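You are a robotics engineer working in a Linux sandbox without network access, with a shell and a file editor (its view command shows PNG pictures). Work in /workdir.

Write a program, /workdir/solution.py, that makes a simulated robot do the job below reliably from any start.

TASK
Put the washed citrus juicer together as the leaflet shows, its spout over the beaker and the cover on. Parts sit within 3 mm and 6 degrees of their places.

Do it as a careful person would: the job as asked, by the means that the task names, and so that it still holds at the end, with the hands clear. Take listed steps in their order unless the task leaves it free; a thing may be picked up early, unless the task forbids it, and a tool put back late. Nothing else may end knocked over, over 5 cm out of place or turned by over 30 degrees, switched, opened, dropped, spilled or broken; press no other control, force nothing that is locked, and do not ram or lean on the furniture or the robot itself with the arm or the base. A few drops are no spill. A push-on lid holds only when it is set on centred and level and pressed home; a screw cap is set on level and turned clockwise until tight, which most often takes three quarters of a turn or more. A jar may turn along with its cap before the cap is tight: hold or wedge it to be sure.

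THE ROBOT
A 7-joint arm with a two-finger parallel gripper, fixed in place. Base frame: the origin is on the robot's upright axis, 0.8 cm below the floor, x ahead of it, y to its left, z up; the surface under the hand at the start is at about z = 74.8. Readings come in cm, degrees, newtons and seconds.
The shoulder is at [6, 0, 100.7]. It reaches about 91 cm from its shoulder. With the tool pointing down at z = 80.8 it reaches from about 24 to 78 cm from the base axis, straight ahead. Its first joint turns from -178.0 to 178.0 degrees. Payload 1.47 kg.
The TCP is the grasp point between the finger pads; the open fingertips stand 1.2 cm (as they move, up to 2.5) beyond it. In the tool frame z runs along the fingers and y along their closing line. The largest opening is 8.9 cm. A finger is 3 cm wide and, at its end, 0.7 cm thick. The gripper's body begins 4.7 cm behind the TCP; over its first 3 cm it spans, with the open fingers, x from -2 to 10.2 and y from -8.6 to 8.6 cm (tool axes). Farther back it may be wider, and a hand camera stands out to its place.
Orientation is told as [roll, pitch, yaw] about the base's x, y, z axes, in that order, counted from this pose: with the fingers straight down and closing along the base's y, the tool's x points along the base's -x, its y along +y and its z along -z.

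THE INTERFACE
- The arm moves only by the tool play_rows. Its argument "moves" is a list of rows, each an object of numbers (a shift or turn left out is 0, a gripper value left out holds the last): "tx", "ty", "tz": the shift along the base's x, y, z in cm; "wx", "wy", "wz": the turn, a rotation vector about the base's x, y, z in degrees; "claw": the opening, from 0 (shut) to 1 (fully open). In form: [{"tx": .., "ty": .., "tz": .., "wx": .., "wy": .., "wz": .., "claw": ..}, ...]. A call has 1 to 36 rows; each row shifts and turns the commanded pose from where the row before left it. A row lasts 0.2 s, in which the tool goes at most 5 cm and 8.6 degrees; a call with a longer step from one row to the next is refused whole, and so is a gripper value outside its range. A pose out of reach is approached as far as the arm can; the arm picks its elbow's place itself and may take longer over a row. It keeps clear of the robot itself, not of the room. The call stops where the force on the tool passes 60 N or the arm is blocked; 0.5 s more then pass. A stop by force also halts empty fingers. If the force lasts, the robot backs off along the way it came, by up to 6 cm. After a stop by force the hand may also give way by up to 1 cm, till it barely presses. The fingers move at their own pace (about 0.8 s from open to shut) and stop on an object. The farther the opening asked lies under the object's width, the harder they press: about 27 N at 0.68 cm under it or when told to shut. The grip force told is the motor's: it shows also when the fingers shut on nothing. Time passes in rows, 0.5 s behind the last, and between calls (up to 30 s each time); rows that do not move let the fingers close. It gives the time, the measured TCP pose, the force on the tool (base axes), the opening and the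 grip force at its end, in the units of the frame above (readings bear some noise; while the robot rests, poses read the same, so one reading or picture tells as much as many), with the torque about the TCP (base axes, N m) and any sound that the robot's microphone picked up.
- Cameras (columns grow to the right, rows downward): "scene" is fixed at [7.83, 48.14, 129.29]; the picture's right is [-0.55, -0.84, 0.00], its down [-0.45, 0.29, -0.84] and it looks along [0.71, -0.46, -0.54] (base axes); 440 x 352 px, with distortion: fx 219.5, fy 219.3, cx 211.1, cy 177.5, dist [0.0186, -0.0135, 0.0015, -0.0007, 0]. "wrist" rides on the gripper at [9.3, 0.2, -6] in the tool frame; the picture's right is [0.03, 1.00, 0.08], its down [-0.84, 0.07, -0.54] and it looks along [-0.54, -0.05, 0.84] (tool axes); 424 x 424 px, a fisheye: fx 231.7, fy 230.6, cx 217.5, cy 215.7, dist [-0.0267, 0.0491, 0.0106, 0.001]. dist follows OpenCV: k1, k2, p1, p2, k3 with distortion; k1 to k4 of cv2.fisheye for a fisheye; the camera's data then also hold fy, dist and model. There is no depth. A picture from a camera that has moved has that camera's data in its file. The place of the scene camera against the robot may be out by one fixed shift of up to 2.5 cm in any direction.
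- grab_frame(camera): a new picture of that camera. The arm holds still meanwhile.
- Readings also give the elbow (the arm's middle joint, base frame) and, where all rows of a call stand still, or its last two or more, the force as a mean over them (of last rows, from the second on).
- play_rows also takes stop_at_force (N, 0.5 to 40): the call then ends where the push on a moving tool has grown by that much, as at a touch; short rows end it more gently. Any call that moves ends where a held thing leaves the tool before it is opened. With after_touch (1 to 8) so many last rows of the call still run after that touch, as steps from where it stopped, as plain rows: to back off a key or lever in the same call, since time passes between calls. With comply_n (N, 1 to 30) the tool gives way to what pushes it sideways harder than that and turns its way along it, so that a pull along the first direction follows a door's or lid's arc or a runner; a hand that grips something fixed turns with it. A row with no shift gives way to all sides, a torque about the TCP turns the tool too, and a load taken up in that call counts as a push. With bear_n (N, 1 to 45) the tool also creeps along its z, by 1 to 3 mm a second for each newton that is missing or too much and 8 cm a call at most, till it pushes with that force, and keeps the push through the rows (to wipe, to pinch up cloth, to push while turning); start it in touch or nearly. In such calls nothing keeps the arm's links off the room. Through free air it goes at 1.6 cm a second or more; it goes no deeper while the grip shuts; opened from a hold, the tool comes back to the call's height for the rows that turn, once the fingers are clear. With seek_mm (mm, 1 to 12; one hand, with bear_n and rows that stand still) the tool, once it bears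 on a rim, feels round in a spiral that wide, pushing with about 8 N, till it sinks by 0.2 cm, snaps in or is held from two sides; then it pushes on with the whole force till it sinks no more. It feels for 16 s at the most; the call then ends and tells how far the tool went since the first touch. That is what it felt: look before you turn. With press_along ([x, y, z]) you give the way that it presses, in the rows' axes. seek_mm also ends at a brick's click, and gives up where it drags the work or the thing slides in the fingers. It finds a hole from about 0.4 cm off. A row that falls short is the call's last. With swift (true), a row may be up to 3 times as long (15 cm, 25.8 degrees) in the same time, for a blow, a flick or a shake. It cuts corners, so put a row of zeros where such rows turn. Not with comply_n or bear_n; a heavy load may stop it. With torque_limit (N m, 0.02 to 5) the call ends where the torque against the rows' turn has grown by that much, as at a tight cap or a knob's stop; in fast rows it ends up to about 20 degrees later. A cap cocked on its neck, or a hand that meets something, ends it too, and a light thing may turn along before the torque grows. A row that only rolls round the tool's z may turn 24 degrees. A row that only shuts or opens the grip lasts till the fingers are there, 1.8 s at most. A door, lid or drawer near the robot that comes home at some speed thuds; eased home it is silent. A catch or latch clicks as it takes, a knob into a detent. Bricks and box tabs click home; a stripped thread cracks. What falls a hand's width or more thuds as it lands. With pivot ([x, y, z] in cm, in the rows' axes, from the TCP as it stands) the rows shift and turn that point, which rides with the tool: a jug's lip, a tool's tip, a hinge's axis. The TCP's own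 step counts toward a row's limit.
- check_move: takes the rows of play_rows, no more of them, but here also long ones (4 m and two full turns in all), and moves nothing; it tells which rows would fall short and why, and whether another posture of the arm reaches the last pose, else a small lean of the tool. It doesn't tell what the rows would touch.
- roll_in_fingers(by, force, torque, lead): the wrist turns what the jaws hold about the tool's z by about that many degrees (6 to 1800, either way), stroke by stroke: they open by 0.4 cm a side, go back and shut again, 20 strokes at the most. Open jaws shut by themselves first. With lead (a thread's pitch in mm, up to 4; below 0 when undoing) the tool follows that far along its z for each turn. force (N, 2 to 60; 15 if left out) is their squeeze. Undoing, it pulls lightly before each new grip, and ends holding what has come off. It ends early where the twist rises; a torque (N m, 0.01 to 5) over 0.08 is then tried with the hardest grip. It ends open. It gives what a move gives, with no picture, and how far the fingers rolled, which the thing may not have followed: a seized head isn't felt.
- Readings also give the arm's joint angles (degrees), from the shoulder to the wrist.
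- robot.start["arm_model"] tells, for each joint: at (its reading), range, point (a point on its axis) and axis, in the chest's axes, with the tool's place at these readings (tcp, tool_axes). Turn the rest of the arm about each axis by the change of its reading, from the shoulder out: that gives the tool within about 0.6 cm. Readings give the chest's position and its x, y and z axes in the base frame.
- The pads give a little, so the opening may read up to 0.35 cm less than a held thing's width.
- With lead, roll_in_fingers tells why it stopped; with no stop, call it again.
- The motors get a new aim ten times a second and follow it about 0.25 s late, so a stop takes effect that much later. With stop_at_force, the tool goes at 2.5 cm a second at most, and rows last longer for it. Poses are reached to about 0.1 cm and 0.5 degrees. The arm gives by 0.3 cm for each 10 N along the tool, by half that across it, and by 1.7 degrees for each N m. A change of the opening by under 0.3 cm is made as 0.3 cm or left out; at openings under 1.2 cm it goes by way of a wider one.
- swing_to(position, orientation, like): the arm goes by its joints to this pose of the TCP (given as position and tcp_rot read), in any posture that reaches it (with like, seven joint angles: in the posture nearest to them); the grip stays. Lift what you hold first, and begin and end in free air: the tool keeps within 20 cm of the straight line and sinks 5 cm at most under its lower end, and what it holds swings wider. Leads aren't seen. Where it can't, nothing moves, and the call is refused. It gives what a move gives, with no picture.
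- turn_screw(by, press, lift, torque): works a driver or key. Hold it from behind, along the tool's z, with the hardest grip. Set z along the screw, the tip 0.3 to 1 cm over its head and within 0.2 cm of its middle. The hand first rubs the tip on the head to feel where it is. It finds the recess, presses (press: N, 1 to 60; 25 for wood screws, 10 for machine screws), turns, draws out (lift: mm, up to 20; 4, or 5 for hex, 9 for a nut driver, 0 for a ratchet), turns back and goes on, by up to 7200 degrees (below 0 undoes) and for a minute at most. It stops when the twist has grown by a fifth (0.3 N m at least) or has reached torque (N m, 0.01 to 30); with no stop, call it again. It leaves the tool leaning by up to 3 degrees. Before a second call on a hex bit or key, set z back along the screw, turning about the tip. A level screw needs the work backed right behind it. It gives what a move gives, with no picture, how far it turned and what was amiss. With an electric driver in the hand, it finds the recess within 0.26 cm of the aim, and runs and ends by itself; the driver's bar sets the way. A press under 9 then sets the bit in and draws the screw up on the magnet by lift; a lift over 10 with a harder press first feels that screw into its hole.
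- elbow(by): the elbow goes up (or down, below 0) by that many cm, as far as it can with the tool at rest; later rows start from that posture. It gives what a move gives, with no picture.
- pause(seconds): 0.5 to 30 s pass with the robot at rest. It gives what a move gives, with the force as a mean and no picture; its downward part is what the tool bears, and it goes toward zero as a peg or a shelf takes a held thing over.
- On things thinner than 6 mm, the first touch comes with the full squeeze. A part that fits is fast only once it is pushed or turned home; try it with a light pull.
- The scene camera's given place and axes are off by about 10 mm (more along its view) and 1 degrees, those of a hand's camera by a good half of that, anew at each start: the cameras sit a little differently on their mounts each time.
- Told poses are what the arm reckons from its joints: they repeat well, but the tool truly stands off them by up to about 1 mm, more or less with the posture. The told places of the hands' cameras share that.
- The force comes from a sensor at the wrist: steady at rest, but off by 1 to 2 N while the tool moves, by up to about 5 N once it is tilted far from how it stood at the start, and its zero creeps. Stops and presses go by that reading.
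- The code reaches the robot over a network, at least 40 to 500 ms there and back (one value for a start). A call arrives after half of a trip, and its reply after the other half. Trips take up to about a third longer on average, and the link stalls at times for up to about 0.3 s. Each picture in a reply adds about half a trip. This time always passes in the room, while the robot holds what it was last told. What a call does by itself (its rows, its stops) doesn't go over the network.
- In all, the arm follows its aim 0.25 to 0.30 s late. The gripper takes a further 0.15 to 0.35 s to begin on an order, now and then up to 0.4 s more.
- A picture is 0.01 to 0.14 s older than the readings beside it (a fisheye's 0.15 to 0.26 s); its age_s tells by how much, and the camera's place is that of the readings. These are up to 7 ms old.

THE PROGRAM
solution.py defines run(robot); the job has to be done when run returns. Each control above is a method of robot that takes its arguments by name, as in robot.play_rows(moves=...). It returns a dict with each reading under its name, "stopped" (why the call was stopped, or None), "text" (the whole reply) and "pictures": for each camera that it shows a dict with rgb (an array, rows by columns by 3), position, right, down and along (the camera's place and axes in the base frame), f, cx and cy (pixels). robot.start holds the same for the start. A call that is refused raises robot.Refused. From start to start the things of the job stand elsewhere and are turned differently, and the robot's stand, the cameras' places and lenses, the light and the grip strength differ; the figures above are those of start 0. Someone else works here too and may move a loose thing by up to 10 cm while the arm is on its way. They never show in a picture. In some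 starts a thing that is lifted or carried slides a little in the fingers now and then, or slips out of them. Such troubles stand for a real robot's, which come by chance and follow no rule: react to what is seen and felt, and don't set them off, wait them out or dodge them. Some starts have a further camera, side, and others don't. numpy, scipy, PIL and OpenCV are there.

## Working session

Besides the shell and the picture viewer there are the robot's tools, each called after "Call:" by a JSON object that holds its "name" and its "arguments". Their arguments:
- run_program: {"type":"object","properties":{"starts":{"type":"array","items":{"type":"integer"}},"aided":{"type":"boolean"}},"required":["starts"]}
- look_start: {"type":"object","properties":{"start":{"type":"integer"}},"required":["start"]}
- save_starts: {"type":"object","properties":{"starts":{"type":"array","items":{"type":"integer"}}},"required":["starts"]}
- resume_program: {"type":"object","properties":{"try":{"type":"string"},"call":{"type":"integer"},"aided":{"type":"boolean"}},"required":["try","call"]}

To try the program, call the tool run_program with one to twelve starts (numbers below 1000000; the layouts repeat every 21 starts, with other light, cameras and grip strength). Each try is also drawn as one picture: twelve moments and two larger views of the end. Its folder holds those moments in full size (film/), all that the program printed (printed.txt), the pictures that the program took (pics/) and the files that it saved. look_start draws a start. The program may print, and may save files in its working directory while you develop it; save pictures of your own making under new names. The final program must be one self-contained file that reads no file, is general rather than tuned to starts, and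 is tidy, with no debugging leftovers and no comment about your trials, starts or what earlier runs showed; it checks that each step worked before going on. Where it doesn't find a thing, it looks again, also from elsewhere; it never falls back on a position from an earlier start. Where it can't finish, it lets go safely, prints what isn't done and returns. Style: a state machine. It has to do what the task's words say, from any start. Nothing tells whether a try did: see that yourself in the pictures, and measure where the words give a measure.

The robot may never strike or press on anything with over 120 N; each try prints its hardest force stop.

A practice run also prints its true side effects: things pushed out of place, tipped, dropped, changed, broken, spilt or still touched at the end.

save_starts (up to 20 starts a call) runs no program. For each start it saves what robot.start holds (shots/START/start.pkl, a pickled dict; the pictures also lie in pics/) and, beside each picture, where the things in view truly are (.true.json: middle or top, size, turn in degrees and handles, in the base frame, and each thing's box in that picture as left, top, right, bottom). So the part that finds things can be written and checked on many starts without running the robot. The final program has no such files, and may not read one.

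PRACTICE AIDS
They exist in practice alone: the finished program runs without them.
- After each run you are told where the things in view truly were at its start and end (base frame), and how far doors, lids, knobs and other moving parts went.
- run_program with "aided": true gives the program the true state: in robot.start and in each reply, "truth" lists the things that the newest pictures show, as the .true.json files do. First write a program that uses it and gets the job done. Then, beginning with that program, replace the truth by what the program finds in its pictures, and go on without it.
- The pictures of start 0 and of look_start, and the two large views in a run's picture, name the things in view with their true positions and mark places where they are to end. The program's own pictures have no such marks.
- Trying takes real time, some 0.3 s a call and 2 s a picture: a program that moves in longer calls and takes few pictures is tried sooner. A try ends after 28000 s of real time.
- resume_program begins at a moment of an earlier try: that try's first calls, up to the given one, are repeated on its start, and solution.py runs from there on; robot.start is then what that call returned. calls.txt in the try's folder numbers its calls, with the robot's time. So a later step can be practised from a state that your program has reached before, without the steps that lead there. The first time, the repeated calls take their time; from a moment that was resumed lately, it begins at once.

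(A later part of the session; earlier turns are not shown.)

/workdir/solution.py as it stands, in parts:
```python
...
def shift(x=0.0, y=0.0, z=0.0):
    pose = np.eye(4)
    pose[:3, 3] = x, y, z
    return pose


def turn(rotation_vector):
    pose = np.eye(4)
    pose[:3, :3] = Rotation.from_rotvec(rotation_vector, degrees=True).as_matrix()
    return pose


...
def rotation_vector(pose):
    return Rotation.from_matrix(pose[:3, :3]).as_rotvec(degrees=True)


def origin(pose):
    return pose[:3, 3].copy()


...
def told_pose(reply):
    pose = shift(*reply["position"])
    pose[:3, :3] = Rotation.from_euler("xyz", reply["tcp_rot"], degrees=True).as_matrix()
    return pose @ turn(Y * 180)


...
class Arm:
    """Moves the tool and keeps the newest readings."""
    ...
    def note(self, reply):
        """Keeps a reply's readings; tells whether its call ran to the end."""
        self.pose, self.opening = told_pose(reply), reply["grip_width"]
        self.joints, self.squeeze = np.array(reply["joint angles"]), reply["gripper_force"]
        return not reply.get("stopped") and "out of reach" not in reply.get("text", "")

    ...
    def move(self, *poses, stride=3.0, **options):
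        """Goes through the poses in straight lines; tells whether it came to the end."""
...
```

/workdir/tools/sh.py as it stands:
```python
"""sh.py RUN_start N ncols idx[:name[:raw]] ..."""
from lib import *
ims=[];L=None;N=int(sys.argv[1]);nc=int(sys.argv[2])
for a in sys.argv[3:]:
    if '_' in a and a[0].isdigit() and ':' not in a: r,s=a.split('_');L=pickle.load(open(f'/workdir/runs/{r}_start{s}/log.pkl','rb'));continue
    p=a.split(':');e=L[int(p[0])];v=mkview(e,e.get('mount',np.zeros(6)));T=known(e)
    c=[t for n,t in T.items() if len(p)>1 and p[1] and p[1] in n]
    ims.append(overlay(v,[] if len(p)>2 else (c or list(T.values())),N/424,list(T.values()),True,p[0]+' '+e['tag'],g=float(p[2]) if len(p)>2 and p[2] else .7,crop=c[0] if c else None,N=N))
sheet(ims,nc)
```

Call:
{"name": "run_program", "arguments": {"starts": [2,5], "aided": true}}

```text
start 2: the program ran to its end; ended at 148 s after 94 calls; force stops 0; side effects: juicer pan is still touched; picture: runs/016_start2/film.png
truly, at the start (base frame, cm): juicer motor middle [63.1, -7.8, 80.4], turned 76.0 degrees; drip pan middle [57.9, 28.0, 75.8], turned 118.0 degrees; drip grid middle [56.4, 14.6, 76.3], turned 32.0 degrees; juice beaker middle [63.2, -31.6, 78.0], turned 125.0 degrees; drive shaft middle [50.6, -30.7, 78.4], turned -61.0 degrees; juice bowl middle [65.4, -44.7, 77.5], turned 60.0 degrees; pulp strainer middle [50.2, -46.3, 75.8], turned -172.0 degrees; small reamer middle [55.4, -32.7, 76.7], turned 127.0 degrees; large reamer middle [65.3, 14.9, 77.5], turned -58.0 degrees; dust cover middle [71.8, 24.5, 79.1], turned -137.0 degrees
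truly, at the end (base frame, cm): juicer motor middle [63.1, -7.8, 80.4], turned 76.0 degrees; drip pan middle [70.5, -9.4, 76.8], turned 165.0 degrees; drip grid middle [56.4, 14.6, 76.3], turned 32.0 degrees; juice beaker middle [63.2, -31.6, 78.0], turned 125.0 degrees; drive shaft middle [50.6, -30.7, 78.4], turned -61.0 degrees; juice bowl middle [65.4, -44.7, 77.5], turned 60.0 degrees; pulp strainer middle [50.2, -46.3, 75.8], turned -172.0 degrees; small reamer middle [55.4, -32.7, 76.7], turned 127.0 degrees; large reamer middle [65.3, 14.9, 77.5], turned -58.0 degrees; dust cover middle [71.8, 24.5, 79.1], turned -137.0 degrees; teal t-shirt middle [92.7, 5.7, 78.9], its own corners (two of the hem, then the upper outer ends) [[83.2, 5.8, 75.0], [94.0, 7.5, 74.7], [83.3, -6.2, 75.7], [86.5, 12.4, 74.6]], the middle of its top edge [103.4, 1.3, 74.9], 12% lying open; parts tray middle [65.8, 21.5, 75.2], turned -94.0 degrees; citrus juicer leaflet middle [88.2, -37.1, 87.8], turned -96.0 degrees; parts tray middle [59.1, -40.5, 75.2], turned -95.0 degrees
fit_in: the drip pan does not go home
Not done: drip pan, drip grid, juice beaker, drive shaft, juice bowl, pulp strainer, small reamer, large reamer, dust cover

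start 5: the program ran to its end; ended at 279 s after 184 calls; force stops 0; side effects: juicer beaker is still touched; picture: runs/016_start5/film.png
truly, at the start (base frame, cm): juicer motor middle [52.7, 5.7, 79.0], turned 174.0 degrees; drip pan middle [54.7, 43.1, 74.7], turned -21.0 degrees; drip grid middle [54.7, 30.5, 75.1], turned 166.0 degrees; juice beaker middle [62.8, 28.9, 76.7], turned 128.0 degrees; drive shaft middle [51.8, -13.6, 77.2], turned -85.0 degrees; juice bowl middle [72.4, -26.8, 76.3], turned 32.0 degrees; pulp strainer middle [55.4, -30.4, 74.7], turned -176.0 degrees; small reamer middle [58.8, -16.8, 75.5], turned -27.0 degrees; large reamer middle [69.6, -15.3, 76.3], turned 168.0 degrees; dust cover middle [67.9, 41.8, 77.8], turned 159.0 degrees; parts tray middle [64.5, -23.2, 74.1], turned -89.0 degrees
truly, at the end (base frame, cm): juicer motor middle [52.7, 5.7, 79.0], turned 174.0 degrees; drip pan middle [53.3, 12.5, 75.1], turned -96.0 degrees; drip grid middle [54.7, 30.5, 75.1], turned 166.0 degrees; juice beaker middle [62.8, 29.0, 76.7], turned 128.0 degrees; juice bowl middle [72.4, -26.8, 76.3], turned 32.0 degrees; pulp strainer middle [55.4, -30.4, 74.7], turned -176.0 degrees; small reamer middle [58.8, -16.8, 75.5], turned -27.0 degrees; dust cover middle [67.9, 41.8, 77.8], turned 159.0 degrees; parts tray middle [62.8, 38.2, 74.1], turned -95.0 degrees; teal t-shirt middle [91.9, 24.6, 77.8], its own corners (two of the hem, then the upper outer ends) [[82.4, 23.4, 74.0], [92.9, 26.5, 73.6], [84.1, 11.5, 74.6], [84.8, 30.4, 73.6]], the middle of its top edge [103.1, 21.6, 73.9], 12% lying open
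take: the hand was stopped on its way down
take: the hand was stopped on its way down
take: the hand was stopped on its way down
take: the hand was stopped on its way down
take: the hand was stopped on its way down
take: the hand was stopped on its way down
take: the hand was stopped on its way down
Not done: drip grid, juice beaker, drive shaft, juice bowl, pulp strainer, small reamer, large reamer, dust cover
```

```bash
cd /workdir && grep -n -A60 "STATE approach drip pan" runs/016_start2/trace.txt | cut -c1-200 | cut -d- -f2- | head -75; echo; grep -v "^      " runs/016_start5/trace.txt | grep -v ^search | head -40 | cut -c1-200;  grep -m1 -B3 TROUBLE runs/016_start5/trace.txt
```

```text
42:STATE approach drip pan
plan 6.1 tilt 0
      #28 swing t57 [57.94, 27.99, 91.72] [0.0, 0.0, 118.2] F [-0.1, -0.5, 0.0] T [0.07, -0.01, 0.01] w 8.87 0.0 q [28, 25, 1, 91, 0, 63, 90]  
      #30 pic 11
confirm drip pan 0.81 [0.01 0.04 0.  ] | err [0.04 0.06 0.  ] tool [-0.03 -0.06] yaw 0.5 tilt 0/0
      #31 play_ t59 [57.94, 27.99, 91.73] [-0.1, -0.1, 118.2] F [0.0, -0.4, 0.0] T [0.06, 0.0, 0.0] w 8.87 0.0 q [28, 25, 1, 91, 0, 63, 90]  
STATE take drip pan
      #32 play_ t66 [57.95, 28.05, 79.19] [-0.1, -0.1, 118.3] F [-0.1, -0.3, 0.4] T [0.04, -0.02, 0.0] w 8.87 0.1 q [28, 35, 0, 98, 0, 47, 90]  
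      #34 pic 12
confirm drip pan 0.75 [ 0.03 -0.03  0.  ] | err [0.07 0.03 0.  ] tool [ 0.01 -0.08] yaw 0.1 tilt 0/0
      #35 play_ t69 [57.97, 28.03, 77.13] [-0.1, -0.1, 118.3] F [0.1, 0.2, 0.1] T [-0.04, 0.02, 0.0] w 8.87 0.0 q [28, 37, 0, 98, 0, 44, 90]  
      #36 play_ t70 [57.97, 28.04, 77.13] [-0.1, -0.1, 118.3] F [0.0, 0.1, 0.0] T [-0.03, 0.0, 0.0] w 8.87 0.1 q [28, 37, 0, 98, 0, 44, 90]  
      #37 play_ t71 [57.96, 28.05, 77.23] [-0.1, -0.1, 118.3] F [0.2, 0.0, 0.3] T [-0.01, 0.04, 0.0] w 8.87 0.0 q [28, 37, 0, 98, 0, 44, 90]  
      #38 play_ t72 [57.95, 28.05, 77.13] [-0.1, -0.1, 118.3] F [-0.1, 0.1, 0.2] T [-0.03, 0.0, -0.01] w 8.87 0.0 q [28, 37, 0, 98, 0, 44, 90]  
      #40 pic 13
confirm drip pan 0.66 [-0.04  0.01  0.  ] | err [0.03 0.04 0.  ] tool [-0.02 -0.04] yaw 0.4 tilt 0/0
      #41 play_ t75 [57.96, 28.05, 77.14] [-0.1, -0.1, 118.3] F [0.0, 0.2, 0.1] T [-0.03, 0.0, 0.0] w 8.87 0.1 q [28, 37, 0, 98, 0, 44, 90]  
      #42 play_ t76 [57.98, 28.05, 77.23] [-0.1, -0.1, 118.3] F [0.1, -0.3, -0.1] T [0.03, 0.01, -0.01] w 8.87 0.0 q [28, 37, 0, 98, 0, 44, 90]  
      #43 play_ t77 [57.85, 28.05, 77.25] [-0.1, -0.1, 118.3] F [0.1, 0.1, -0.2] T [-0.02, 0.01, 0.0] w 8.87 0.0 q [28, 37, 0, 99, 0, 44, 90]  
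      #44 play_ t78 [57.98, 28.04, 77.14] [-0.1, -0.1, 118.3] F [0.3, -0.1, 0.1] T [0.0, 0.04, 0.0] w 8.87 0.0 q [28, 37, 0, 98, 0, 44, 90]  
      #45 play_ t80 [57.98, 28.04, 77.17] [-0.1, -0.1, 118.2] F [0.4, 0.0, 0.3] T [0.02, 0.02, 0.0] w 8.09 22.3 q [28, 37, 0, 98, 0, 44, 90]  
      #47 pic 14
load 0.61 0.78 [-0.07 -0.    0.11] [ 0.   -2.14 -0.  ] | err [-0.03  0.06  0.  ] tool [-0.07 -0.01] yaw 0.4 tilt 0/0
STATE carry drip pan
      #48 play_ t84 [57.9, 27.96, 91.68] [-0.1, -0.1, 118.2] F [0.2, 0.0, -0.2] T [-0.03, 0.04, -0.01] w 8.09 21.7 q [28, 25, 0, 92, 0, 63, 90]  
      #50 pic 15
load 0.71 0.81 [-0.05  0.01  0.08] [ 0.   -1.57 -0.  ] | err [ 0.   -0.02 -0.01] tool [0.02 0.01] yaw 0.4 tilt 0/0
      #51 swing t88 [70.08, -9.68, 91.77] [-0.1, -0.1, 165.4] F [0.0, -0.2, -0.2] T [0.01, -0.01, -0.01] w 8.09 21.8 q [-8, 39, 0, 70, 0, 71, 6]  
      #53 pic 16
load 0.5 0.65 [ 0.06  0.01 -0.03] [-0.   -1.17  0.  ] | err [-0.14 -0.04  0.  ] tool [-0.13  0.07] yaw 0.6 tilt 0/0
confirm motor 0.85 [-0.01  0.01  0.  ] | err [-0.02  0.01  0.07] tool [-0.02 -0.  ] yaw -0.4 tilt 0/0
      #54 play_ t96 [70.06, -9.54, 78.87] [-0.1, -0.2, 165.4] F [-0.1, 0.2, -0.1] T [-0.05, -0.02, 0.0] w 8.09 22.6 q [-8, 46, 0, 79, 0, 55, 6]  
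STATE fit_in drip pan
      #56 pic 17
load 0.37 0.76 [-0.05  0.02 -0.19] [-0.   -0.38  0.  ] | err [-0.15 -0.03 -0.07] tool [-0.14  0.07] yaw 0.6 tilt 0/0
      #57 play_ t99 [70.01, -9.67, 78.56] [-0.1, -0.1, 165.4] F [0.1, 0.1, -0.1] T [-0.02, 0.01, 0.0] w 8.09 21.9 q [-8, 46, 0, 79, 0, 54, 6]  
      #58 play_ t100 [70.08, -9.55, 78.53] [-0.1, -0.1, 165.4] F [0.0, -0.1, 0.0] T [0.0, -0.01, -0.01] w 8.09 22.5 q [-8, 47, 0, 79, 0, 54, 6]  
      #59 play_ t101 [70.0, -9.65, 78.53] [-0.1, -0.2, 165.4] F [-0.1, 0.3, 0.1] T [-0.05, -0.01, 0.01] w 8.09 22.0 q [-8, 47, 0, 79, 0, 54, 6]  
      #60 play_ t102 [70.09, -9.63, 78.64] [-0.1, -0.1, 165.4] F [0.2, 0.2, -0.1] T [-0.04, 0.03, -0.01] w 8.09 21.8 q [-8, 47, 0, 79, 0, 54, 6]  
      #61 play_ t104 [70.13, -9.66, 78.12] [0.0, 0.0, 165.4] F [0.4, 0.2, 1.1] T [-0.07, -0.01, 0.01] w 8.09 22.5 q [-8, 47, 0, 79, 0, 54, 6] stopped in row 7: TOUCH; the commanded pose now lies on
gap 0.59 (0, 0, 0) 0 | err [-0.09 -0.06 -0.05] tool [-0.07  0.08] yaw 0.6 tilt 0/0 | TRUE rel [ -0.03 -11.31   1.34] yaw -1.0
      #62 play_ t105 [70.07, -9.64, 78.54] [-0.1, -0.2, 165.4] F [-0.1, 0.1, -0.1] T [-0.02, -0.02, 0.0] w 8.09 22.2 q [-8, 47, 0, 79, 0, 54, 6]  
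      #63 play_ t106 [69.88, -9.54, 78.59] [-0.1, -0.1, 165.4] F [-0.2, 0.4, -0.1] T [-0.07, -0.03, -0.01] w 8.09 22.2 q [-8, 46, 0, 80, 0, 54, 6]  
      #64 play_ t108 [69.92, -9.55, 78.14] [-0.1, -0.2, 165.4] F [0.0, 0.1, 1.1] T [-0.05, 0.04, 0.01] w 8.09 21.9 q [-8, 47, 0, 80, 0, 54, 6] stopped in row 7: TOUCH; the commanded pose now lies o
gap 0.61 [0.   0.17 0.  ] 0 | err [-0.11 -0.04 -0.03] tool [-0.09  0.06] yaw 0.6 tilt 0/0 | TRUE rel [  0.02 -11.1    1.34] yaw -1.0
      #65 play_ t109 [69.9, -9.56, 78.53] [-0.1, -0.1, 165.4] F [-0.1, 0.0, -0.2] T [-0.01, -0.01, -0.01] w 8.09 22.3 q [-8, 46, 0, 80, 0, 54, 6]  
      #66 play_ t110 [70.19, -9.63, 78.55] [-0.1, -0.1, 165.4] F [0.0, 0.0, -0.1] T [0.0, 0.0, 0.0] w 8.09 22.6 q [-8, 47, 0, 79, 0, 55, 6]  
      #67 play_ t112 [70.29, -9.65, 78.1] [-0.1, 0.3, 165.4] F [0.0, 0.3, 1.0] T [-0.02, -0.01, 0.01] w 8.09 22.0 q [-8, 47, 0, 79, 0, 54, 6] stopped in row 7: TOUCH; the commanded pose now lies on
gap 0.57 [-0.   -0.17  0.  ] 0 | err [-0.12 -0.04  0.03] tool [-0.1   0.07] yaw 0.6 tilt 0/1 | TRUE rel [  0.02 -11.49   1.24] yaw -1.0
      #68 play_ t114 [70.16, -9.65, 78.56] [0.1, -0.2, 165.4] F [0.1, 0.0, -0.1] T [-0.01, 0.01, -0.01] w 8.09 22.4 q [-8, 47, 0, 78, 0, 55, 6]  
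      #69 play_ t115 [70.11, -9.41, 78.54] [0.1, -0.2, 165.4] F [0.1, 0.1, 0.1] T [-0.02, 0.02, 0.01] w 8.09 21.7 q [-8, 47, 0, 79, 0, 54, 6]  
      #70 play_ t117 [70.19, -9.43, 78.12] [0.0, -0.2, 165.4] F [0.1, 0.2, 0.9] T [0.03, 0.07, 0.01] w 8.09 22.0 q [-8, 47, 0, 79, 0, 54, 6] stopped in row 7: TOUCH; the commanded pose now lies on 
gap 0.59 [0.17 0.   0.  ] 0 | err [-0.14 -0.02 -0.05] tool [-0.13  0.06] yaw 0.6 tilt 0/0 | TRUE rel [  0.18 -11.36   1.34] yaw -1.0
      #71 play_ t118 [70.1, -9.42, 78.54] [0.1, -0.2, 165.4] F [0.0, 0.1, 0.3] T [-0.02, 0.0, 0.0] w 8.09 22.1 q [-8, 47, 0, 79, 0, 55, 6]  
      #72 play_ t119 [70.0, -9.75, 78.64] [0.1, -0.2, 165.4] F [0.2, 0.2, -0.3] T [-0.03, 0.04, -0.01] w 8.09 22.0 q [-8, 47, 0, 79, 0, 54, 6]  
      #73 play_ t120 [69.99, -9.75, 78.5] [0.1, -0.2, 165.4] F [0.1, 0.0, 0.0] T [0.0, 0.02, 0.0] w 8.09 21.6 q [-8, 47, 0, 79, 0, 54, 6]  
      #74 play_ t121 [70.11, -9.85, 78.6] [0.1, -0.2, 165.4] F [-0.1, 0.0, 0.2] T [-0.02, -0.02, 0.01] w 8.09 21.9 q [-8, 47, 0, 79, 0, 55, 6]  
      #75 play_ t122 [69.95, -9.75, 78.58] [0.1, -0.2, 165.4] F [0.4, 0.3, 0.2] T [-0.05, 0.06, 0.0] w 8.09 22.4 q [-8, 46, 0, 79, 0, 54, 6]  
      #76 play_ t124 [70.03, -9.79, 78.12] [0.1, -0.2, 165.4] F [0.1, -0.2, 1.1] T [-0.02, 0.03, -0.01] w 8.09 22.1 q [-8, 47, 0, 79, 0, 54, 6] stopped in row 7: TOUCH; the commanded pose now lies
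gap 0.59 [-0.17  0.    0.  ] 0 | err [-0.1  -0.09 -0.05] tool [-0.07  0.11] yaw 0.6 tilt 0/0 | TRUE rel [ -0.14 -11.24   1.34] yaw -1.0
      #77 play_ t125 [69.95, -9.75, 78.53] [0.1, -0.2, 165.4] F [0.3, 0.0, -0.4] T [-0.01, 0.04, 0.0] w 8.09 22.1 q [-8, 47, 0, 79, 0, 54, 6]  

STATE find_motor drip pan
STATE calibrate_camera drip pan
calibrate [-0.11  0.32  0.34 -0.06 -0.47  0.27] [0.94, 0.93, 0.93] | err [-0.02 -0.08  0.11] tool [ 0.08 -0.02] yaw 0.5 tilt 0/0
STATE survey drip pan
calibrate [-0.12  0.32  0.34 -0.08 -0.31  0.38] 8 0.9941175176529794 | err [-0.02 -0.07 -0.  ] tool [0.01 0.08] yaw 0.3 tilt 0/0
STATE approach drip pan
plan 5.3 tilt 0
confirm drip pan 0.83 [-0.   -0.03  0.  ] | err [0.   0.04 0.04] tool [0.01 0.04] yaw -0.9 tilt 0/0
STATE take drip pan
confirm drip pan 0.56 [0.01 0.02 0.  ] | err [0.01 0.06 0.04] tool [0.01 0.06] yaw -0.6 tilt 0/0
confirm drip pan 0.57 [-0.01 -0.01  0.  ] | err [0.   0.05 0.04] tool [0.02 0.05] yaw -0.4 tilt 0/0
load 0.68 0.75 [ 0.05 -0.01 -0.03] [ 0. -1.  0.] | err [ 0.09 -0.    0.04] tool [-0.09  0.03] yaw -0.4 tilt 0/0
STATE carry drip pan
load 0.64 0.76 [ 0.04  0.02 -0.08] [ 0.   -0.49 -0.  ] | err [ 0.01 -0.   -0.04] tool [-0.01  0.  ] yaw -0.4 tilt 0/0
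load 0.55 0.68 [ 0.05 -0.01 -0.09] [ 0.   -0.37  0.  ] | err [ 0.06 -0.08  0.03] tool [-0.07  0.07] yaw 0.4 tilt 0/0
confirm motor 0.85 [ 0.05 -0.01  0.  ] | err [ 0.03 -0.09 -0.  ] tool [-0.08  0.03] yaw 0.6 tilt 0/0
STATE fit_in drip pan
load 0.17 0.73 [-0.13 -0.02 -0.17] [-0.    0.08 -0.  ] | err [-0.02 -0.07 -0.05] tool [-0.07 -0.01] yaw 0.4 tilt 0/0
gap 0.05 (0, 0, 0) 0 | err [ 0.02 -0.04  0.01] tool [-0.04  0.02] yaw 0.4 tilt 0/0 | TRUE rel [  0.11 -11.16   0.7 ] yaw 0.0
STATE let_go drip pan
placed drip pan 0.0 | err [ 0.02 -0.05  0.01] tool [-0.05  0.03] yaw 0.4 tilt 0/0 | TRUE rel [  0.11 -11.16   0.7 ] yaw 0.0
STATE approach drip grid
plan 5.8 tilt 0
confirm drip grid 0.92 [-0.01 -0.12  0.  ] | err [-0.06 -0.01 -0.05] tool [-0.03 -0.05] yaw 0.1 tilt 0/0
STATE take drip grid
TROUBLE the hand was stopped on its way down
STATE recover drip grid
STATE find_part drip grid
STATE approach drip grid
plan 5.8 tilt 0
confirm drip grid 0.94 [-0.01 -0.08  0.  ] | err [-0.04 -0.01 -0.01] tool [-0.02 -0.04] yaw 0.4 tilt 0/0
STATE take drip grid
TROUBLE the hand was stopped on its way down
STATE recover drip grid
STATE find_part drip grid
STATE approach drip grid
plan 5.9 tilt 0
confirm drip grid 0.94 [-0.01 -0.08  0.  ] | err [-0.03 -0.    0.01] tool [-0.01 -0.03] yaw 0.3 tilt 0/0
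STATE take drip grid
TROUBLE the hand was stopped on its way down
      #69 play_ t103 [54.66, 30.58, 90.12] [-0.2, 0.1, -103.8] F [0.0, 0.0, -0.3] T [0.0, 0.01, 0.0] w 8.88 0.0 q [32, 23, 0, 97, 0, 60, -44]  
STATE take drip grid
      #70 play_ t109 [54.6, 30.54, 80.13] [-0.1, 0.1, -103.8] F [-0.1, 0.1, 0.0] T [-0.01, 0.01, 0.0] w 8.88 0.0 q [31, 31, 1, 102, 0, 46, -44] stopped in row 25: TOUCH; the commanded pose now lies on the 
TROUBLE the hand was stopped on its way down
```

```bash
cd /workdir && cut -c1-420 runs/015_start2/printed.txt; head -c 1500 runs/016_start2/calls.txt | tail -c 600; sed -n '35,45p' runs/016_start2/calls.txt | cut -c1-400
```

```text
cmd [0. 0. 1. 0. 0. 0.] err [-0.06 -0.01 -0.01 -0.   -0.    0.  ] late [-0.03  0.01 -0.03  0.03  0.1  -0.  ]
cmd [0. 0. 1. 0. 0. 0.] err [-0.06  0.   -0.01 -0.   -0.    0.  ] late [0. 0. 0. 0. 0. 0.]
cmd [0. 0. 1. 0. 0. 0.] err [-0.06  0.   -0.01 -0.   -0.    0.  ] late [0. 0. 0. 0. 0. 0.]
cmd [0.05 0.   1.   0.   0.   0.  ] err [ 0.01 -0.01  0.01 -0.   -0.    0.  ] late [ 0.01  0.   -0.05 -0.   -0.   -0.1 ]
cmd [0.1 0.  1.  0.  0.  0. ] err [-0.04 -0.01  0.   -0.   -0.    0.  ] late [ 0.   0.   0.  -0.  -0.  -0.1]
cmd [0.15 0.   1.   0.   0.   0.  ] err [ 0.03 -0.02  0.01 -0.   -0.    0.  ] late [0.01 0.   0.01 0.   0.   0.  ]
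cmd [0.2 0.  1.  0.  0.  0. ] err [-0.02 -0.02  0.   -0.   -0.    0.  ] late [0. 0. 0. 0. 0. 0.]
cmd [0.25 0.   1.   0.   0.   0.  ] err [ 0.01 -0.01 -0.02 -0.   -0.   -0.1 ] late [ 0.    0.   -0.02  0.    0.    0.  ]
cmd [0.2 0.  1.  0.  0.  0. ] err [-0.04  0.    0.04 -0.   -0.   -0.1 ] late [-0.01  0.    0.02  0.    0.    0.  ]
cmd [0.15 0.   1.   0.   0.   0.  ] err [ 0.01  0.    0.04 -0.   -0.   -0.1 ] late [0.  0.  0.  0.  0.  0.1]
cmd [0.1 0.  1.  0.  0.  0. ] err [-0.04  0.01 -0.01 -0.   -0.    0.  ] late [-0.03  0.01 -0.03  0.03  0.1  -0.1 ]
cmd [0.05 0.   1.   0.   0.   0.  ] err [-0.    0.01 -0.01 -0.   -0.   -0.1 ] late [0.  0.  0.  0.  0.  0.1]
cmd [0. 0. 1. 0. 0. 0.] err [-0.06  0.01 -0.02 -0.   -0.    0.  ] late [-0.01  0.01 -0.04  0.    0.    0.  ]
cmd [0.   0.05 1.   0.   0.   0.  ] err [-0.06 -0.03 -0.02 -0.   -0.    0.  ] late [0. 0. 0. 0. 0. 0.]
cmd [0.  0.1 1.  0.  0.  0. ] err [-0.07 -0.03  0.02 -0.   -0.    0.  ] late [0.   0.03 0.03 0.   0.   0.  ]
cmd [0.   0.15 1.   0.   0.   0.  ] err [-0.07 -0.08  0.02 -0.   -0.    0.  ] late [0. 0. 0. 0. 0. 0.]
cmd [0.  0.2 1.  0.  0.  0. ] err [-0.05 -0.01 -0.02 -0.   -0.    0.  ] late [ 0.01  0.01 -0.01  0.    0.    0.  ]
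cmd [0.   0.15 1.   0.   0.   0.  ] err [-0.05  0.04 -0.03 -0.   -0.    0.  ] late [0. 0. 0. 0. 0. 0.]
cmd [0.  0.1 1.  0.  0.  0. ] err [-0.05 -0.    0.04 -0.   -0.    0.  ] late [ 0.   -0.01  0.01 -0.   -0.   -0.1 ]
cmd [0.   0.05 1.   0.   0.   0.  ] err [-0.04 -0.08  0.02 -0.   -0.    0.  ] late [ 0.   -0.01  0.   -0.   -0.   -0.1 ]
cmd [0. 0. 1. 0. 0. 0.] err [-0.04 -0.03  0.02 -0.   -0.    0.  ] late [0. 0. 0. 0. 0. 0.]
cmd [0.  0.  0.5 0.  0.  0. ] err [-0.   -0.01 -0.02 -0.   -0.    0.  ] late [0.02 0.   0.03 0.   0.   0.  ]
cmd [0. 0. 1. 0. 0. 0.] err [-0.01 -0.01  0.02 -0.   -0.    0.  ] late [-0.02  0.01 -0.02  0.03  0.1  -0.  ]
cmd [0.  0.  0.5 0.  0.  0. ] err [ 0.03 -0.05  0.04 -0.   -0.    0.  ] late [ 0.   -0.01 -0.01  0.    0.    0.  ]
cmd [0. 0. 1. 0. 0. 0.] err [-0.   -0.01  0.01 -0.   -0.    0.  ] late [-0.01  0.    0.01 -0.   -0.   -0.1 ]
cmd [0.  0.  0.5 0.  0.  0. ] err [ 0.04 -0.04 -0.02 -0.   -0.    0.  ] late [-0.01  0.   -0.03  0.    0.    0.  ]
cmd [0. 0. 1. 0. 0. 0.] err [ 0.02 -0.02 -0.04 -0.   -0.    0.  ] late [0.   0.   0.02 0.   0.   0.  ]
cmd [0.  0.  0.5 0.  0.  0. ] err [ 0.04 -0.03  0.02 -0.   -0.   -0.1 ] late [0.   0.   0.03 0.   0.   0.1 ]
cmd [0. 0. 1. 0. 0. 0.] err [ 0.01 -0.04  0.01 -0.   -0.    0.  ] late [0.   0.   0.03 0.   0.   0.  ]
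cmd [ 0.   0.  -0.2  0.   0.   0. ] err [-0.04 -0.03 -0.01 -0.   -0.    0.  ] late [-0.01  0.   -0.03  0.03  0.1  -0.  ]
[ 0.01 -0.02 -2.11 -0.   -0.    0.  ] time: 210.5
position: [70.15, -9.59, 79.08]
tcp_rot: [0.0, 0.2, 165.5]
contact_force: [0.3, 0.0, 0.4]
torque: [-0.04, 0.04, 0.0]
grip_width: 7.28
gripper_force: 19.0
joint angles: [-8.7, 46.1, 0.2, 79.3, -0.3, 54.5, 6.2]
elbow: [30.49, -3.7, 117.2]
joints allow a turn about the tool's z of: [190.0, -200.0]
chest position: [0.0, -0.01, 100.69]
chest axes: [[1.0, 0.0, 0.0], [0.0, 1.0, 0.0], [0.0, 0.0, 1.0]]
stopped in row 20: the force on the tool changed by as much as was asked; the commanded pose now lies on the row's line, as far along as the tool got
[-0.23  0.1  -2.29 -0.15 -0.99  0.8 ] time: 227.8
position: [69.91, -9.47, 78.9]
tcp_rot: [-0.1, 1.2, 166.3]
contact_force: [-1.2, -2.9, 5.5]
mean force: [-0.26, -0.37, 5.14]
torque: [0.1, -0.06, -0.05]
grip_width: 7.28
gripper_force: 19.2
joint angles: [-8.6, 45.1, 0.3, 81.7, -0.2, 52.1, 5.4]
elbow: [30.19, -3.6, 117.71]
joints allow a turn about the tool's z of: [190.0, -200.0]
the tool went since the first touch: [-0.22, 0.12, -0.16]
chest position: [-0.02, -0.01, 100.69]
chest axes: [[1.0, 0.0, 0.0002], [0.0, 1.0, 0.0], [-0.0002, 0.0, 1.0]]
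[{'name': 'drip pan', 'centre': [70.1, -9.5, 76.2], 'size': [8.1, 8.1, 1.8], 'yaw': 166.0, 'tilt': 0, 'foot_top_z': [75.3, 77.1]}, {'name': 'drip grid', 'centre': [70.1, -9.5, 77.0], 'size': [7.3, 7.3, 2.8], 'yaw': 76.0, 'tilt': 0, 'foot_top_z': [75.7, 78.4]}]
9 84.8 s pause
50 85.0 s grab_frame
51 87.7 s swing_to
52 88.9 s pause
53 89.0 s grab_frame
54 96.1 s play_rows
55 97.2 s pause
56 97.4 s grab_frame
57 98.6 s play_rows
58 99.7 s play_rows
59 100.8 s play_rows
60 101.9 s play_rows
61 104.0 s play_rows
62 105.1 s play_rows
63 106.2 s play_rows
64 108.2 s play_rows
65 109.2 s play_rows
66 110.3 s play_rows
67 112.4 s play_rows
68 113.5 s play_rows
69 114.6 s play_rows
70 116.6 s play_rows
71 117.7 s play_rows
72 118.8 s play_rows
73 120.0 s play_rows
74 121.1 s play_rows
75 122.2 s play_rows
76 124.2 s play_rows
77 125.2 s play_rows
78 126.3 s p35 69.1 s play_rows
36 70.2 s play_rows
37 71.3 s play_rows
38 72.4 s play_rows
39 73.6 s pause
40 73.7 s grab_frame
41 74.9 s play_rows
42 76.0 s play_rows
43 77.1 s play_rows
44 78.2 s play_rows
45 80.1 s play_rows
```

```bash
cd /workdir && cat > tools/e4.py <<'E'
np.set_printoptions(suppress=True,precision=2,linewidth=200)
def run(robot):
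    r=robot.pause(seconds=.5);P0=told_pose(r);cmd=np.zeros(6);R=P0[:3,:3]
    def rel(r):
        P=told_pose(r);return np.r_[(origin(P)-origin(P0))@R,rotation_vector(P@inv(P0))@R]
    def go(d,n=1,**k):
        nonlocal cmd
        d=np.r_[d,np.zeros(6)][:6];cmd=cmd+d;w=np.r_[R@d[:3],R@d[3:]]
        r=robot.play_rows(moves=[dict(zip(("tx","ty","tz","wx","wy","wz"),(w/n).tolist()))]*n+[{'tz':0}]*2,**k);a=rel(r)
        print('cmd',cmd[[0,1,2,5]],'at',a,'F',np.array(r['contact_force'])@R,'T',np.array(r['torque'])@R);return r
    go([0,0,-.2])
    for ax,st in ((0,.06),(1,.06),(5,.7)):
        for s in (1,-1):
            for i in range(8):
                r=go(np.eye(6)[ax]*st*s)
                if norm(r['contact_force'][:2])>3 or abs(r['torque'][2])>.15:break
            go(-np.eye(6)[ax]*cmd[ax])
    r=robot.grab_frame(camera='wrist');print([t for t in r['truth'] if 'drip' in t['name'] or 'motor' in t['name']])
E
cat src/[a-d]_*.py tools/e4.py > solution.py
```

```text
(no output)
```

Call:
{"name": "resume_program", "arguments": {"try": "014_start2", "call": 52, "aided": true}}

```text
start 2: the program ran to its end; ended at 141 s after 32 calls; force stops 0; side effects: juicer pan is still touched; picture: runs/017_start2/film.png
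truly, at the start (base frame, cm): juicer motor middle [63.1, -7.8, 80.4], turned 76.0 degrees; drip pan middle [57.9, 28.0, 75.8], turned 118.0 degrees; drip grid middle [56.4, 14.6, 76.3], turned 32.0 degrees; juice beaker middle [63.2, -31.6, 78.0], turned 125.0 degrees; drive shaft middle [50.6, -30.7, 78.4], turned -61.0 degrees; juice bowl middle [65.4, -44.7, 77.5], turned 60.0 degrees; pulp strainer middle [50.2, -46.3, 75.8], turned -172.0 degrees; small reamer middle [55.4, -32.7, 76.7], turned 127.0 degrees; large reamer middle [65.3, 14.9, 77.5], turned -58.0 degrees; dust cover middle [71.8, 24.5, 79.1], turned -137.0 degrees
truly, at the end (base frame, cm): juicer motor middle [63.1, -7.8, 80.4], turned 76.0 degrees; drip pan middle [70.1, -9.6, 76.4], turned 165.0 degrees; drip grid middle [56.4, 14.6, 76.3], turned 32.0 degrees; juice beaker middle [63.2, -31.6, 78.0], turned 125.0 degrees; drive shaft middle [50.6, -30.7, 78.4], turned -61.0 degrees; juice bowl middle [65.4, -44.7, 77.5], turned 60.0 degrees; pulp strainer middle [50.2, -46.3, 75.8], turned -172.0 degrees; small reamer middle [55.4, -32.7, 76.7], turned 127.0 degrees; large reamer middle [65.3, 14.9, 77.5], turned -58.0 degrees; dust cover middle [71.8, 24.5, 79.1], turned -137.0 degrees; teal t-shirt middle [92.7, 5.7, 78.9], its own corners (two of the hem, then the upper outer ends) [[83.2, 5.8, 75.0], [94.0, 7.5, 74.7], [83.3, -6.2, 75.7], [86.5, 12.4, 74.6]], the middle of its top edge [103.4, 1.3, 74.9], 12% lying open; parts tray middle [65.8, 21.5, 75.2], turned -94.0 degrees; citrus juicer leaflet middle [88.2, -37.1, 87.8], turned -96.0 degrees; parts tray middle [59.1, -40.5, 75.2], turned -95.0 degrees
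 at [-0.09  0.   -0.21  0.   -0.    0.  ] F [-0.05 -0.19  0.  ] T [-0.04  0.    0.01]
cmd [ 0.    0.06 -0.2   0.  ] at [-0.07  0.09 -0.17  0.   -0.    0.  ] F [-0.08 -0.29 -0.1 ] T [-0.05  0.01  0.  ]
cmd [ 0.    0.12 -0.2   0.  ] at [-0.07  0.09 -0.18  0.   -0.    0.  ] F [-0.05 -0.19 -0.1 ] T [-0.04  0.01  0.  ]
cmd [ 0.    0.18 -0.2   0.  ] at [-0.04  0.13 -0.18  0.1  -0.   -0.  ] F [-1.   -3.05 -0.68] T [0.02 0.03 0.04]
cmd [ 0.   0.  -0.2  0. ] at [-0.04  0.13 -0.16  0.   -0.    0.  ] F [-0.15 -0.99 -0.2 ] T [-0.    0.02 -0.01]
cmd [ 0.   -0.06 -0.2   0.  ] at [-0.04  0.13 -0.16  0.   -0.    0.  ] F [-0.   -0.41  0.  ] T [-0.01  0.01  0.  ]
cmd [ 0.   -0.12 -0.2   0.  ] at [-0.06  0.04 -0.16  0.   -0.    0.  ] F [-0.  -0.  -0.1] T [-0.02 -0.    0.  ]
cmd [ 0.   -0.18 -0.2   0.  ] at [ 0.   -0.06 -0.17  0.   -0.    0.  ] F [ 0.34  0.53 -0.  ] T [-0.09 -0.01 -0.02]
cmd [ 0.   -0.24 -0.2   0.  ] at [ 0.01 -0.08 -0.23 -0.1  -0.    0.  ] F [ 0.79  2.27 -0.01] T [-0.08 -0.02 -0.01]
cmd [ 0.  -0.3 -0.2  0. ] at [-0.   -0.07 -0.24 -0.2   0.1  -0.  ] F [1.21 3.1  0.08] T [-0.11 -0.03 -0.04]
cmd [ 0.   0.  -0.2  0. ] at [ 0.02  0.   -0.23  0.   -0.    0.  ] F [ 0.46 -0.22 -0.  ] T [-0.05 -0.06  0.  ]
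cmd [ 0.   0.  -0.2  0.7] at [-0.02  0.04 -0.21  0.    0.    0.5 ] F [ 0.41 -0.42 -0.1 ] T [-0.08 -0.05  0.  ]
cmd [ 0.   0.  -0.2  1.4] at [-0.05  0.03 -0.19  0.01  0.    1.2 ] F [-0.66 -0.55 -0.19] T [-0.08 -0.06 -0.04]
cmd [ 0.   0.  -0.2  2.1] at [-0.07  0.05 -0.17  0.21  0.21  1.4 ] F [-0.    0.32  2.1 ] T [-0.02  0.02 -0.53]
cmd [ 0.   0.  -0.2  0. ] at [-0.03  0.02 -0.24 -0.3   0.4   0.4 ] F [ 0.36 -0.2  -0.  ] T [-0.05 -0.05  0.  ]
cmd [ 0.   0.  -0.2 -0.7] at [-0.02  0.08 -0.2  -0.1   0.3  -0.4 ] F [ 0.24 -0.27 -0.  ] T [-0.04 -0.03  0.  ]
cmd [ 0.   0.  -0.2 -1.4] at [-0.05  0.06 -0.19 -0.11  0.3  -1.1 ] F [-0.83 -0.41  0.21] T [-0.05 -0.06  0.05]
cmd [ 0.   0.  -0.2 -2.1] at [-0.07  0.05 -0.19 -0.11  0.2  -1.4 ] F [-0.66 -0.96  0.31] T [-0.05 -0.06  0.42]
cmd [ 0.   0.  -0.2  0. ] at [-0.07  0.07 -0.19 -0.1   0.2   0.2 ] F [ 0.58 -0.15  0.2 ] T [-0.03 -0.08  0.  ]
[{'name': 'juicer motor', 'centre': [63.1, -7.8, 80.4], 'size': [14.2, 23.2, 11.7], 'yaw': 76.0, 'tilt': 0, 'foot_top_z': [74.5, 86.2]}, {'name': 'drip pan', 'centre': [70.1, -9.6, 76.4], 'size': [8.1, 8.1, 1.8], 'yaw': 165.0, 'tilt': 0, 'foot_top_z': [75.5, 77.3]}, {'name': 'drip grid', 'centre': [56.4, 14.6, 76.3], 'size': [7.3, 7.3, 2.8], 'yaw': 32.0, 'tilt': 0, 'foot_top_z': [74.9, 77.7]}]
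```

```bash
cd /workdir && head -14 runs/017_start2/printed.txt; python tools/sh.py 560 3 016_2 16:motor:.5 17::.5 016_5 18:pan:.5
```

```text
cmd [ 0.   0.  -0.2  0. ] at [-0.07 -0.01 -0.22  0.   -0.    0.  ] F [ 0.07 -0.12  0.1 ] T [-0.02 -0.    0.  ]
cmd [ 0.06  0.   -0.2   0.  ] at [ 0.02 -0.02 -0.19  0.   -0.    0.  ] F [-0.87 -0.19  0.41] T [-0.02 -0.01  0.04]
cmd [ 0.12  0.   -0.2   0.  ] at [ 0.02 -0.02 -0.19  0.   -0.1   0.  ] F [-1.38 -0.16  0.41] T [-0.05 -0.03 -0.04]
cmd [ 0.18  0.   -0.2   0.  ] at [ 0.02 -0.02 -0.2   0.   -0.1   0.  ] F [-3.67  0.21 -0.77] T [-0.03 -0.01  0.01]
cmd [ 0.   0.  -0.2  0. ] at [ 0.02 -0.03 -0.19  0.   -0.    0.  ] F [-0.65 -0.14  0.21] T [-0.03  0.01  0.  ]
cmd [-0.06  0.   -0.2   0.  ] at [-0.09  0.   -0.19  0.   -0.    0.  ] F [ 0.12  0.07 -0.  ] T [ 0.02 -0.    0.01]
cmd [-0.12  0.   -0.2   0.  ] at [-0.18  0.02 -0.19  0.   -0.    0.  ] F [0.12 0.07 0.1 ] T [ 0.01 -0.02  0.01]
cmd [-0.18  0.   -0.2   0.  ] at [-0.18  0.02 -0.18  0.   -0.    0.  ] F [0.22 0.05 0.1 ] T [ 0.   -0.03  0.01]
cmd [-0.24  0.   -0.2   0.  ] at [-0.19  0.03 -0.2   0.    0.2  -0.  ] F [ 2.82 -0.31  0.48] T [0.02 0.05 0.02]
cmd [-0.3  0.  -0.2  0. ] at [-0.19  0.03 -0.2   0.    0.2  -0.  ] F [ 2.84 -0.21  0.38] T [ 0.02  0.03 -0.  ]
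cmd [-0.36  0.   -0.2   0.  ] at [-0.2   0.03 -0.22  0.    0.5  -0.  ] F [6.22 0.06 1.45] T [ 0.    0.12 -0.02]
cmd [ 0.   0.  -0.2  0. ] at [-0.09  0.   -0.21  0.   -0.    0.  ] F [-0.05 -0.19  0.  ] T [-0.04  0.    0.01]
cmd [ 0.    0.06 -0.2   0.  ] at [-0.07  0.09 -0.17  0.   -0.    0.  ] F [-0.08 -0.29 -0.1 ] T [-0.05  0.01  0.  ]
cmd [ 0.    0.12 -0.2   0.  ] at [-0.07  0.09 -0.18  0.   -0.    0.  ] F [-0.05 -0.19 -0.1 ] T [-0.04  0.01  0.  ]
```

View /workdir/v/a.png

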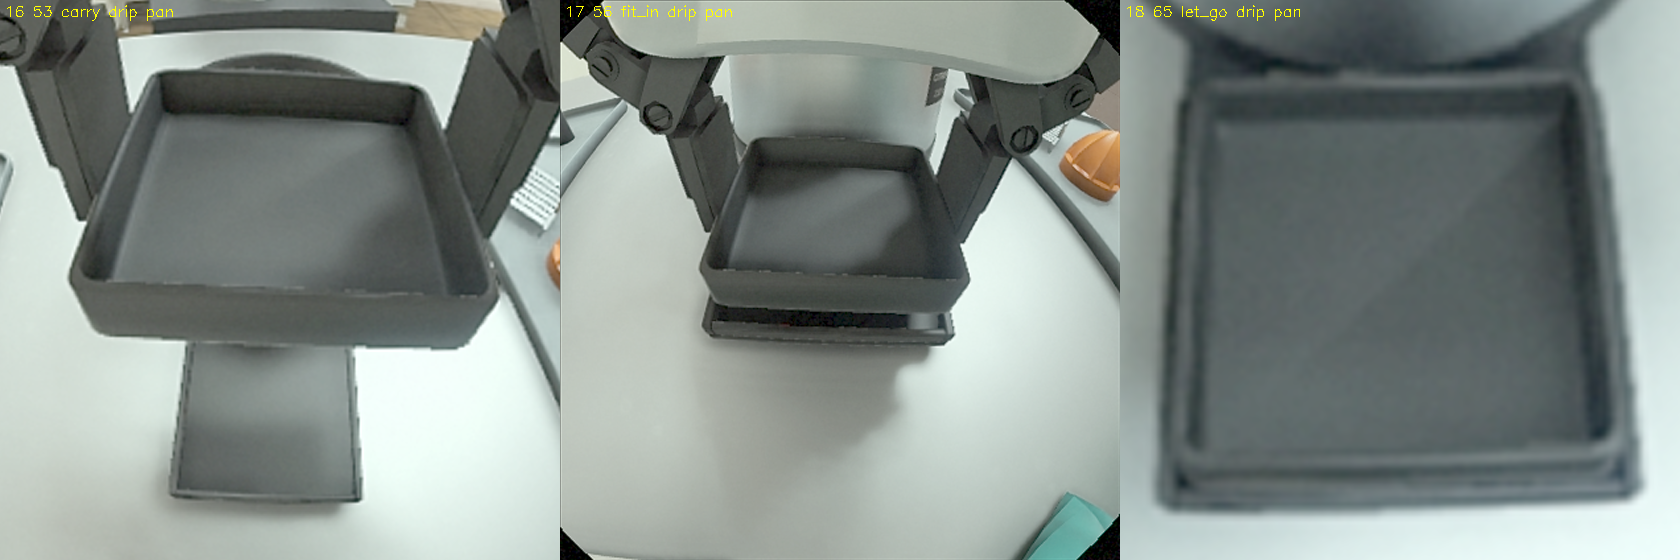

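```bash
cd /workdir && cat > tools/e5.py <<'E'
np.set_printoptions(suppress=True,precision=2,linewidth=200)
def run(robot):
    r=robot.pause(seconds=.5);P0=told_pose(r)@shift(-.085,.03);R=P0[:3,:3]
    arm=Arm.__new__(Arm);arm.robot=robot;arm.note(r)
    def rel(r):
        P=told_pose(r);return np.r_[(origin(P)-origin(P0))@R,rotation_vector(P@inv(P0))@R]
    for off,b in (((.17,0,0),3),((0,-.2,.5),3),((-.25,.25,0),3),((.2,.2,-.7),6),((0,.3,0),2),((-.3,0,0),2),((.2,-.2,1),4)):
        arm.move(shift(z=P0[2,3]+1.1-arm.pose[2,3])@arm.pose)
        arm.move(P0@shift(0,0,-1.5)@turn([2,2,2]))
        arm.move(P0@shift(off[0],off[1],-1.1)@turn(Z*off[2]))
        r=robot.play_rows(moves=[dict(tz=-.15)]*12,stop_at_force=3);t=r['time'];print(off,b,'touch',rel(r),np.array(r['contact_force'])@R,np.array(r['torque'])@R)
        r=robot.play_rows(moves=[dict(tz=0)]*3,bear_n=b,seek_mm=5);arm.note(r)
        print('    seek',rel(r),np.array(r['contact_force'])@R,'t %.1f'%(r['time']-t),r['stopped'],[l for l in r['text'].split('\n') if 'since' in l or ':' not in l])
    r=robot.grab_frame(camera='wrist');print([t for t in r['truth'] if 'pan' in t['name'] or 'motor' in t['name']])
E
cat src/[a-d]_*.py tools/e5.py > solution.py
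```

```text
(no output)
```

Call:
{"name": "resume_program", "arguments": {"try": "014_start2", "call": 52, "aided": true}}

```text
start 2: the program ran to its end; ended at 195 s after 37 calls; force stops 0; side effects: juicer pan is still touched; picture: runs/018_start2/film.png
truly, at the start (base frame, cm): juicer motor middle [63.1, -7.8, 80.4], turned 76.0 degrees; drip pan middle [57.9, 28.0, 75.8], turned 118.0 degrees; drip grid middle [56.4, 14.6, 76.3], turned 32.0 degrees; juice beaker middle [63.2, -31.6, 78.0], turned 125.0 degrees; drive shaft middle [50.6, -30.7, 78.4], turned -61.0 degrees; juice bowl middle [65.4, -44.7, 77.5], turned 60.0 degrees; pulp strainer middle [50.2, -46.3, 75.8], turned -172.0 degrees; small reamer middle [55.4, -32.7, 76.7], turned 127.0 degrees; large reamer middle [65.3, 14.9, 77.5], turned -58.0 degrees; dust cover middle [71.8, 24.5, 79.1], turned -137.0 degrees
truly, at the end (base frame, cm): juicer motor middle [63.1, -7.8, 80.4], turned 76.0 degrees; drip pan middle [70.1, -9.4, 76.2], turned 166.0 degrees; drip grid middle [56.4, 14.6, 76.3], turned 32.0 degrees; juice beaker middle [63.2, -31.6, 78.0], turned 125.0 degrees; drive shaft middle [50.6, -30.7, 78.4], turned -61.0 degrees; juice bowl middle [65.4, -44.7, 77.5], turned 60.0 degrees; pulp strainer middle [50.2, -46.3, 75.8], turned -172.0 degrees; small reamer middle [55.4, -32.7, 76.7], turned 127.0 degrees; large reamer middle [65.3, 14.9, 77.5], turned -58.0 degrees; dust cover middle [71.8, 24.5, 79.1], turned -137.0 degrees; teal t-shirt middle [92.7, 5.7, 78.9], its own corners (two of the hem, then the upper outer ends) [[83.2, 5.8, 75.0], [94.0, 7.5, 74.7], [83.3, -6.2, 75.7], [86.5, 12.4, 74.6]], the middle of its top edge [103.4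, 1.3, 74.9], 12% lying open; parts tray middle [65.8, 21.5, 75.2], turned -94.0 degrees; citrus juicer leaflet middle [88.2, -37.1, 87.8], turned -96.0 degrees; parts tray middle [59.1, -40.5, 75.2], turned -95.0 degrees
  ]
    seek [ 0.51 -0.66 -0.59 -0.    0.1  -0.4 ] [-0.09  0.52 -2.7 ] t 17.2 None ['the tool went since the first touch: [0.34, 0.59, 0.03]']
(0, -0.2, 0.5) 3 touch [ 0.03 -0.24 -0.57  0.2   0.2   0.6 ] [ 0.24 -0.27 -0.6 ] [-0.02 -0.09  0.01]
    seek [ 0.07 -0.11  0.01 -0.1   0.2  -0.4 ] [ 0.09 -0.44 -0.7 ] t 4.3 stopped in row 3: it sank and bears again, or is held from two sides; the commanded pose is now the measured one ['the tool went since the first touch: [-0.05, -0.1, -0.58]']
(-0.25, 0.25, 0) 3 touch [-0.12  0.2  -0.6  -0.1   0.    0.1 ] [ 0.31  0.02 -0.6 ] [-0.04  0.04 -0.02]
    seek [ 0.07  0.07  0.04 -0.    0.1  -0.2 ] [ 0.52 -0.76 -0.7 ] t 6.4 stopped in row 3: it sank and bears again, or is held from two sides; the commanded pose is now the measured one ['the tool went since the first touch: [0.27, 0.04, -0.59]']
(0.2, 0.2, -0.7) 6 touch [ 0.17  0.31 -0.58  0.3   0.4  -0.5 ] [ 0.33 -0.29 -0.5 ] [-0.09 -0.1   0.  ]
    seek [-0.05 -0.13  0.03  0.1   0.7  -0.  ] [ 0.07  0.29 -1.1 ] t 6.8 stopped in row 3: it sank and bears again, or is held from two sides; the commanded pose is now the measured one ['the tool went since the first touch: [-0.11, 0.49, -0.61]']
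(0, 0.3, 0) 2 touch [ 0.08  0.32 -0.58 -0.2   0.1  -0.2 ] [-0.01 -0.   -1.1 ] [-0.05 -0.02 -0.02]
    seek [ 0.06  0.02  0.01  0.2   0.1  -0.2 ] [-0.13 -0.49 -1.2 ] t 7.1 stopped in row 3: it sank and bears again, or is held from two sides; the commanded pose is now the measured one ['the tool went since the first touch: [0.07, 0.28, -0.55]']
(-0.3, 0, 0) 2 touch [-0.22 -0.01 -0.56 -0.3   0.3   0.3 ] [ 0.5  -0.44 -0.8 ] [-0.07 -0.03 -0.01]
    seek [-0.01 -0.12  0.    0.3   0.3  -0.7 ] [ 0.57 -0.15 -0.9 ] t 7.3 stopped in row 3: it sank and bears again, or is held from two sides; the commanded pose is now the measured one ['the tool went since the first touch: [0.18, 0.08, -0.55]']
(0.2, -0.2, 1) 4 touch [ 0.28 -0.14 -0.62  0.11 -0.2   0.9 ] [ 0.4  -0.01 -1.2 ] [-0.05 -0.04  0.  ]
    seek [-0.07 -0.14  0.02 -0.1  -0.5  -0.3 ] [ 0.15 -0.15 -1.6 ] t 7.7 stopped in row 3: it sank and bears again, or is held from two sides; the commanded pose is now the measured one ['the tool went since the first touch: [-0.37, 0.02, -0.61]']
[{'name': 'juicer motor', 'centre': [63.1, -7.8, 80.4], 'size': [14.2, 23.2, 11.7], 'yaw': 76.0, 'tilt': 0, 'foot_top_z': [74.5, 86.2]}, {'name': 'drip pan', 'centre': [70.1, -9.4, 76.2], 'size': [8.1, 8.1, 1.8], 'yaw': 166.0, 'tilt': 0, 'foot_top_z': [75.3, 77.1]}]
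```

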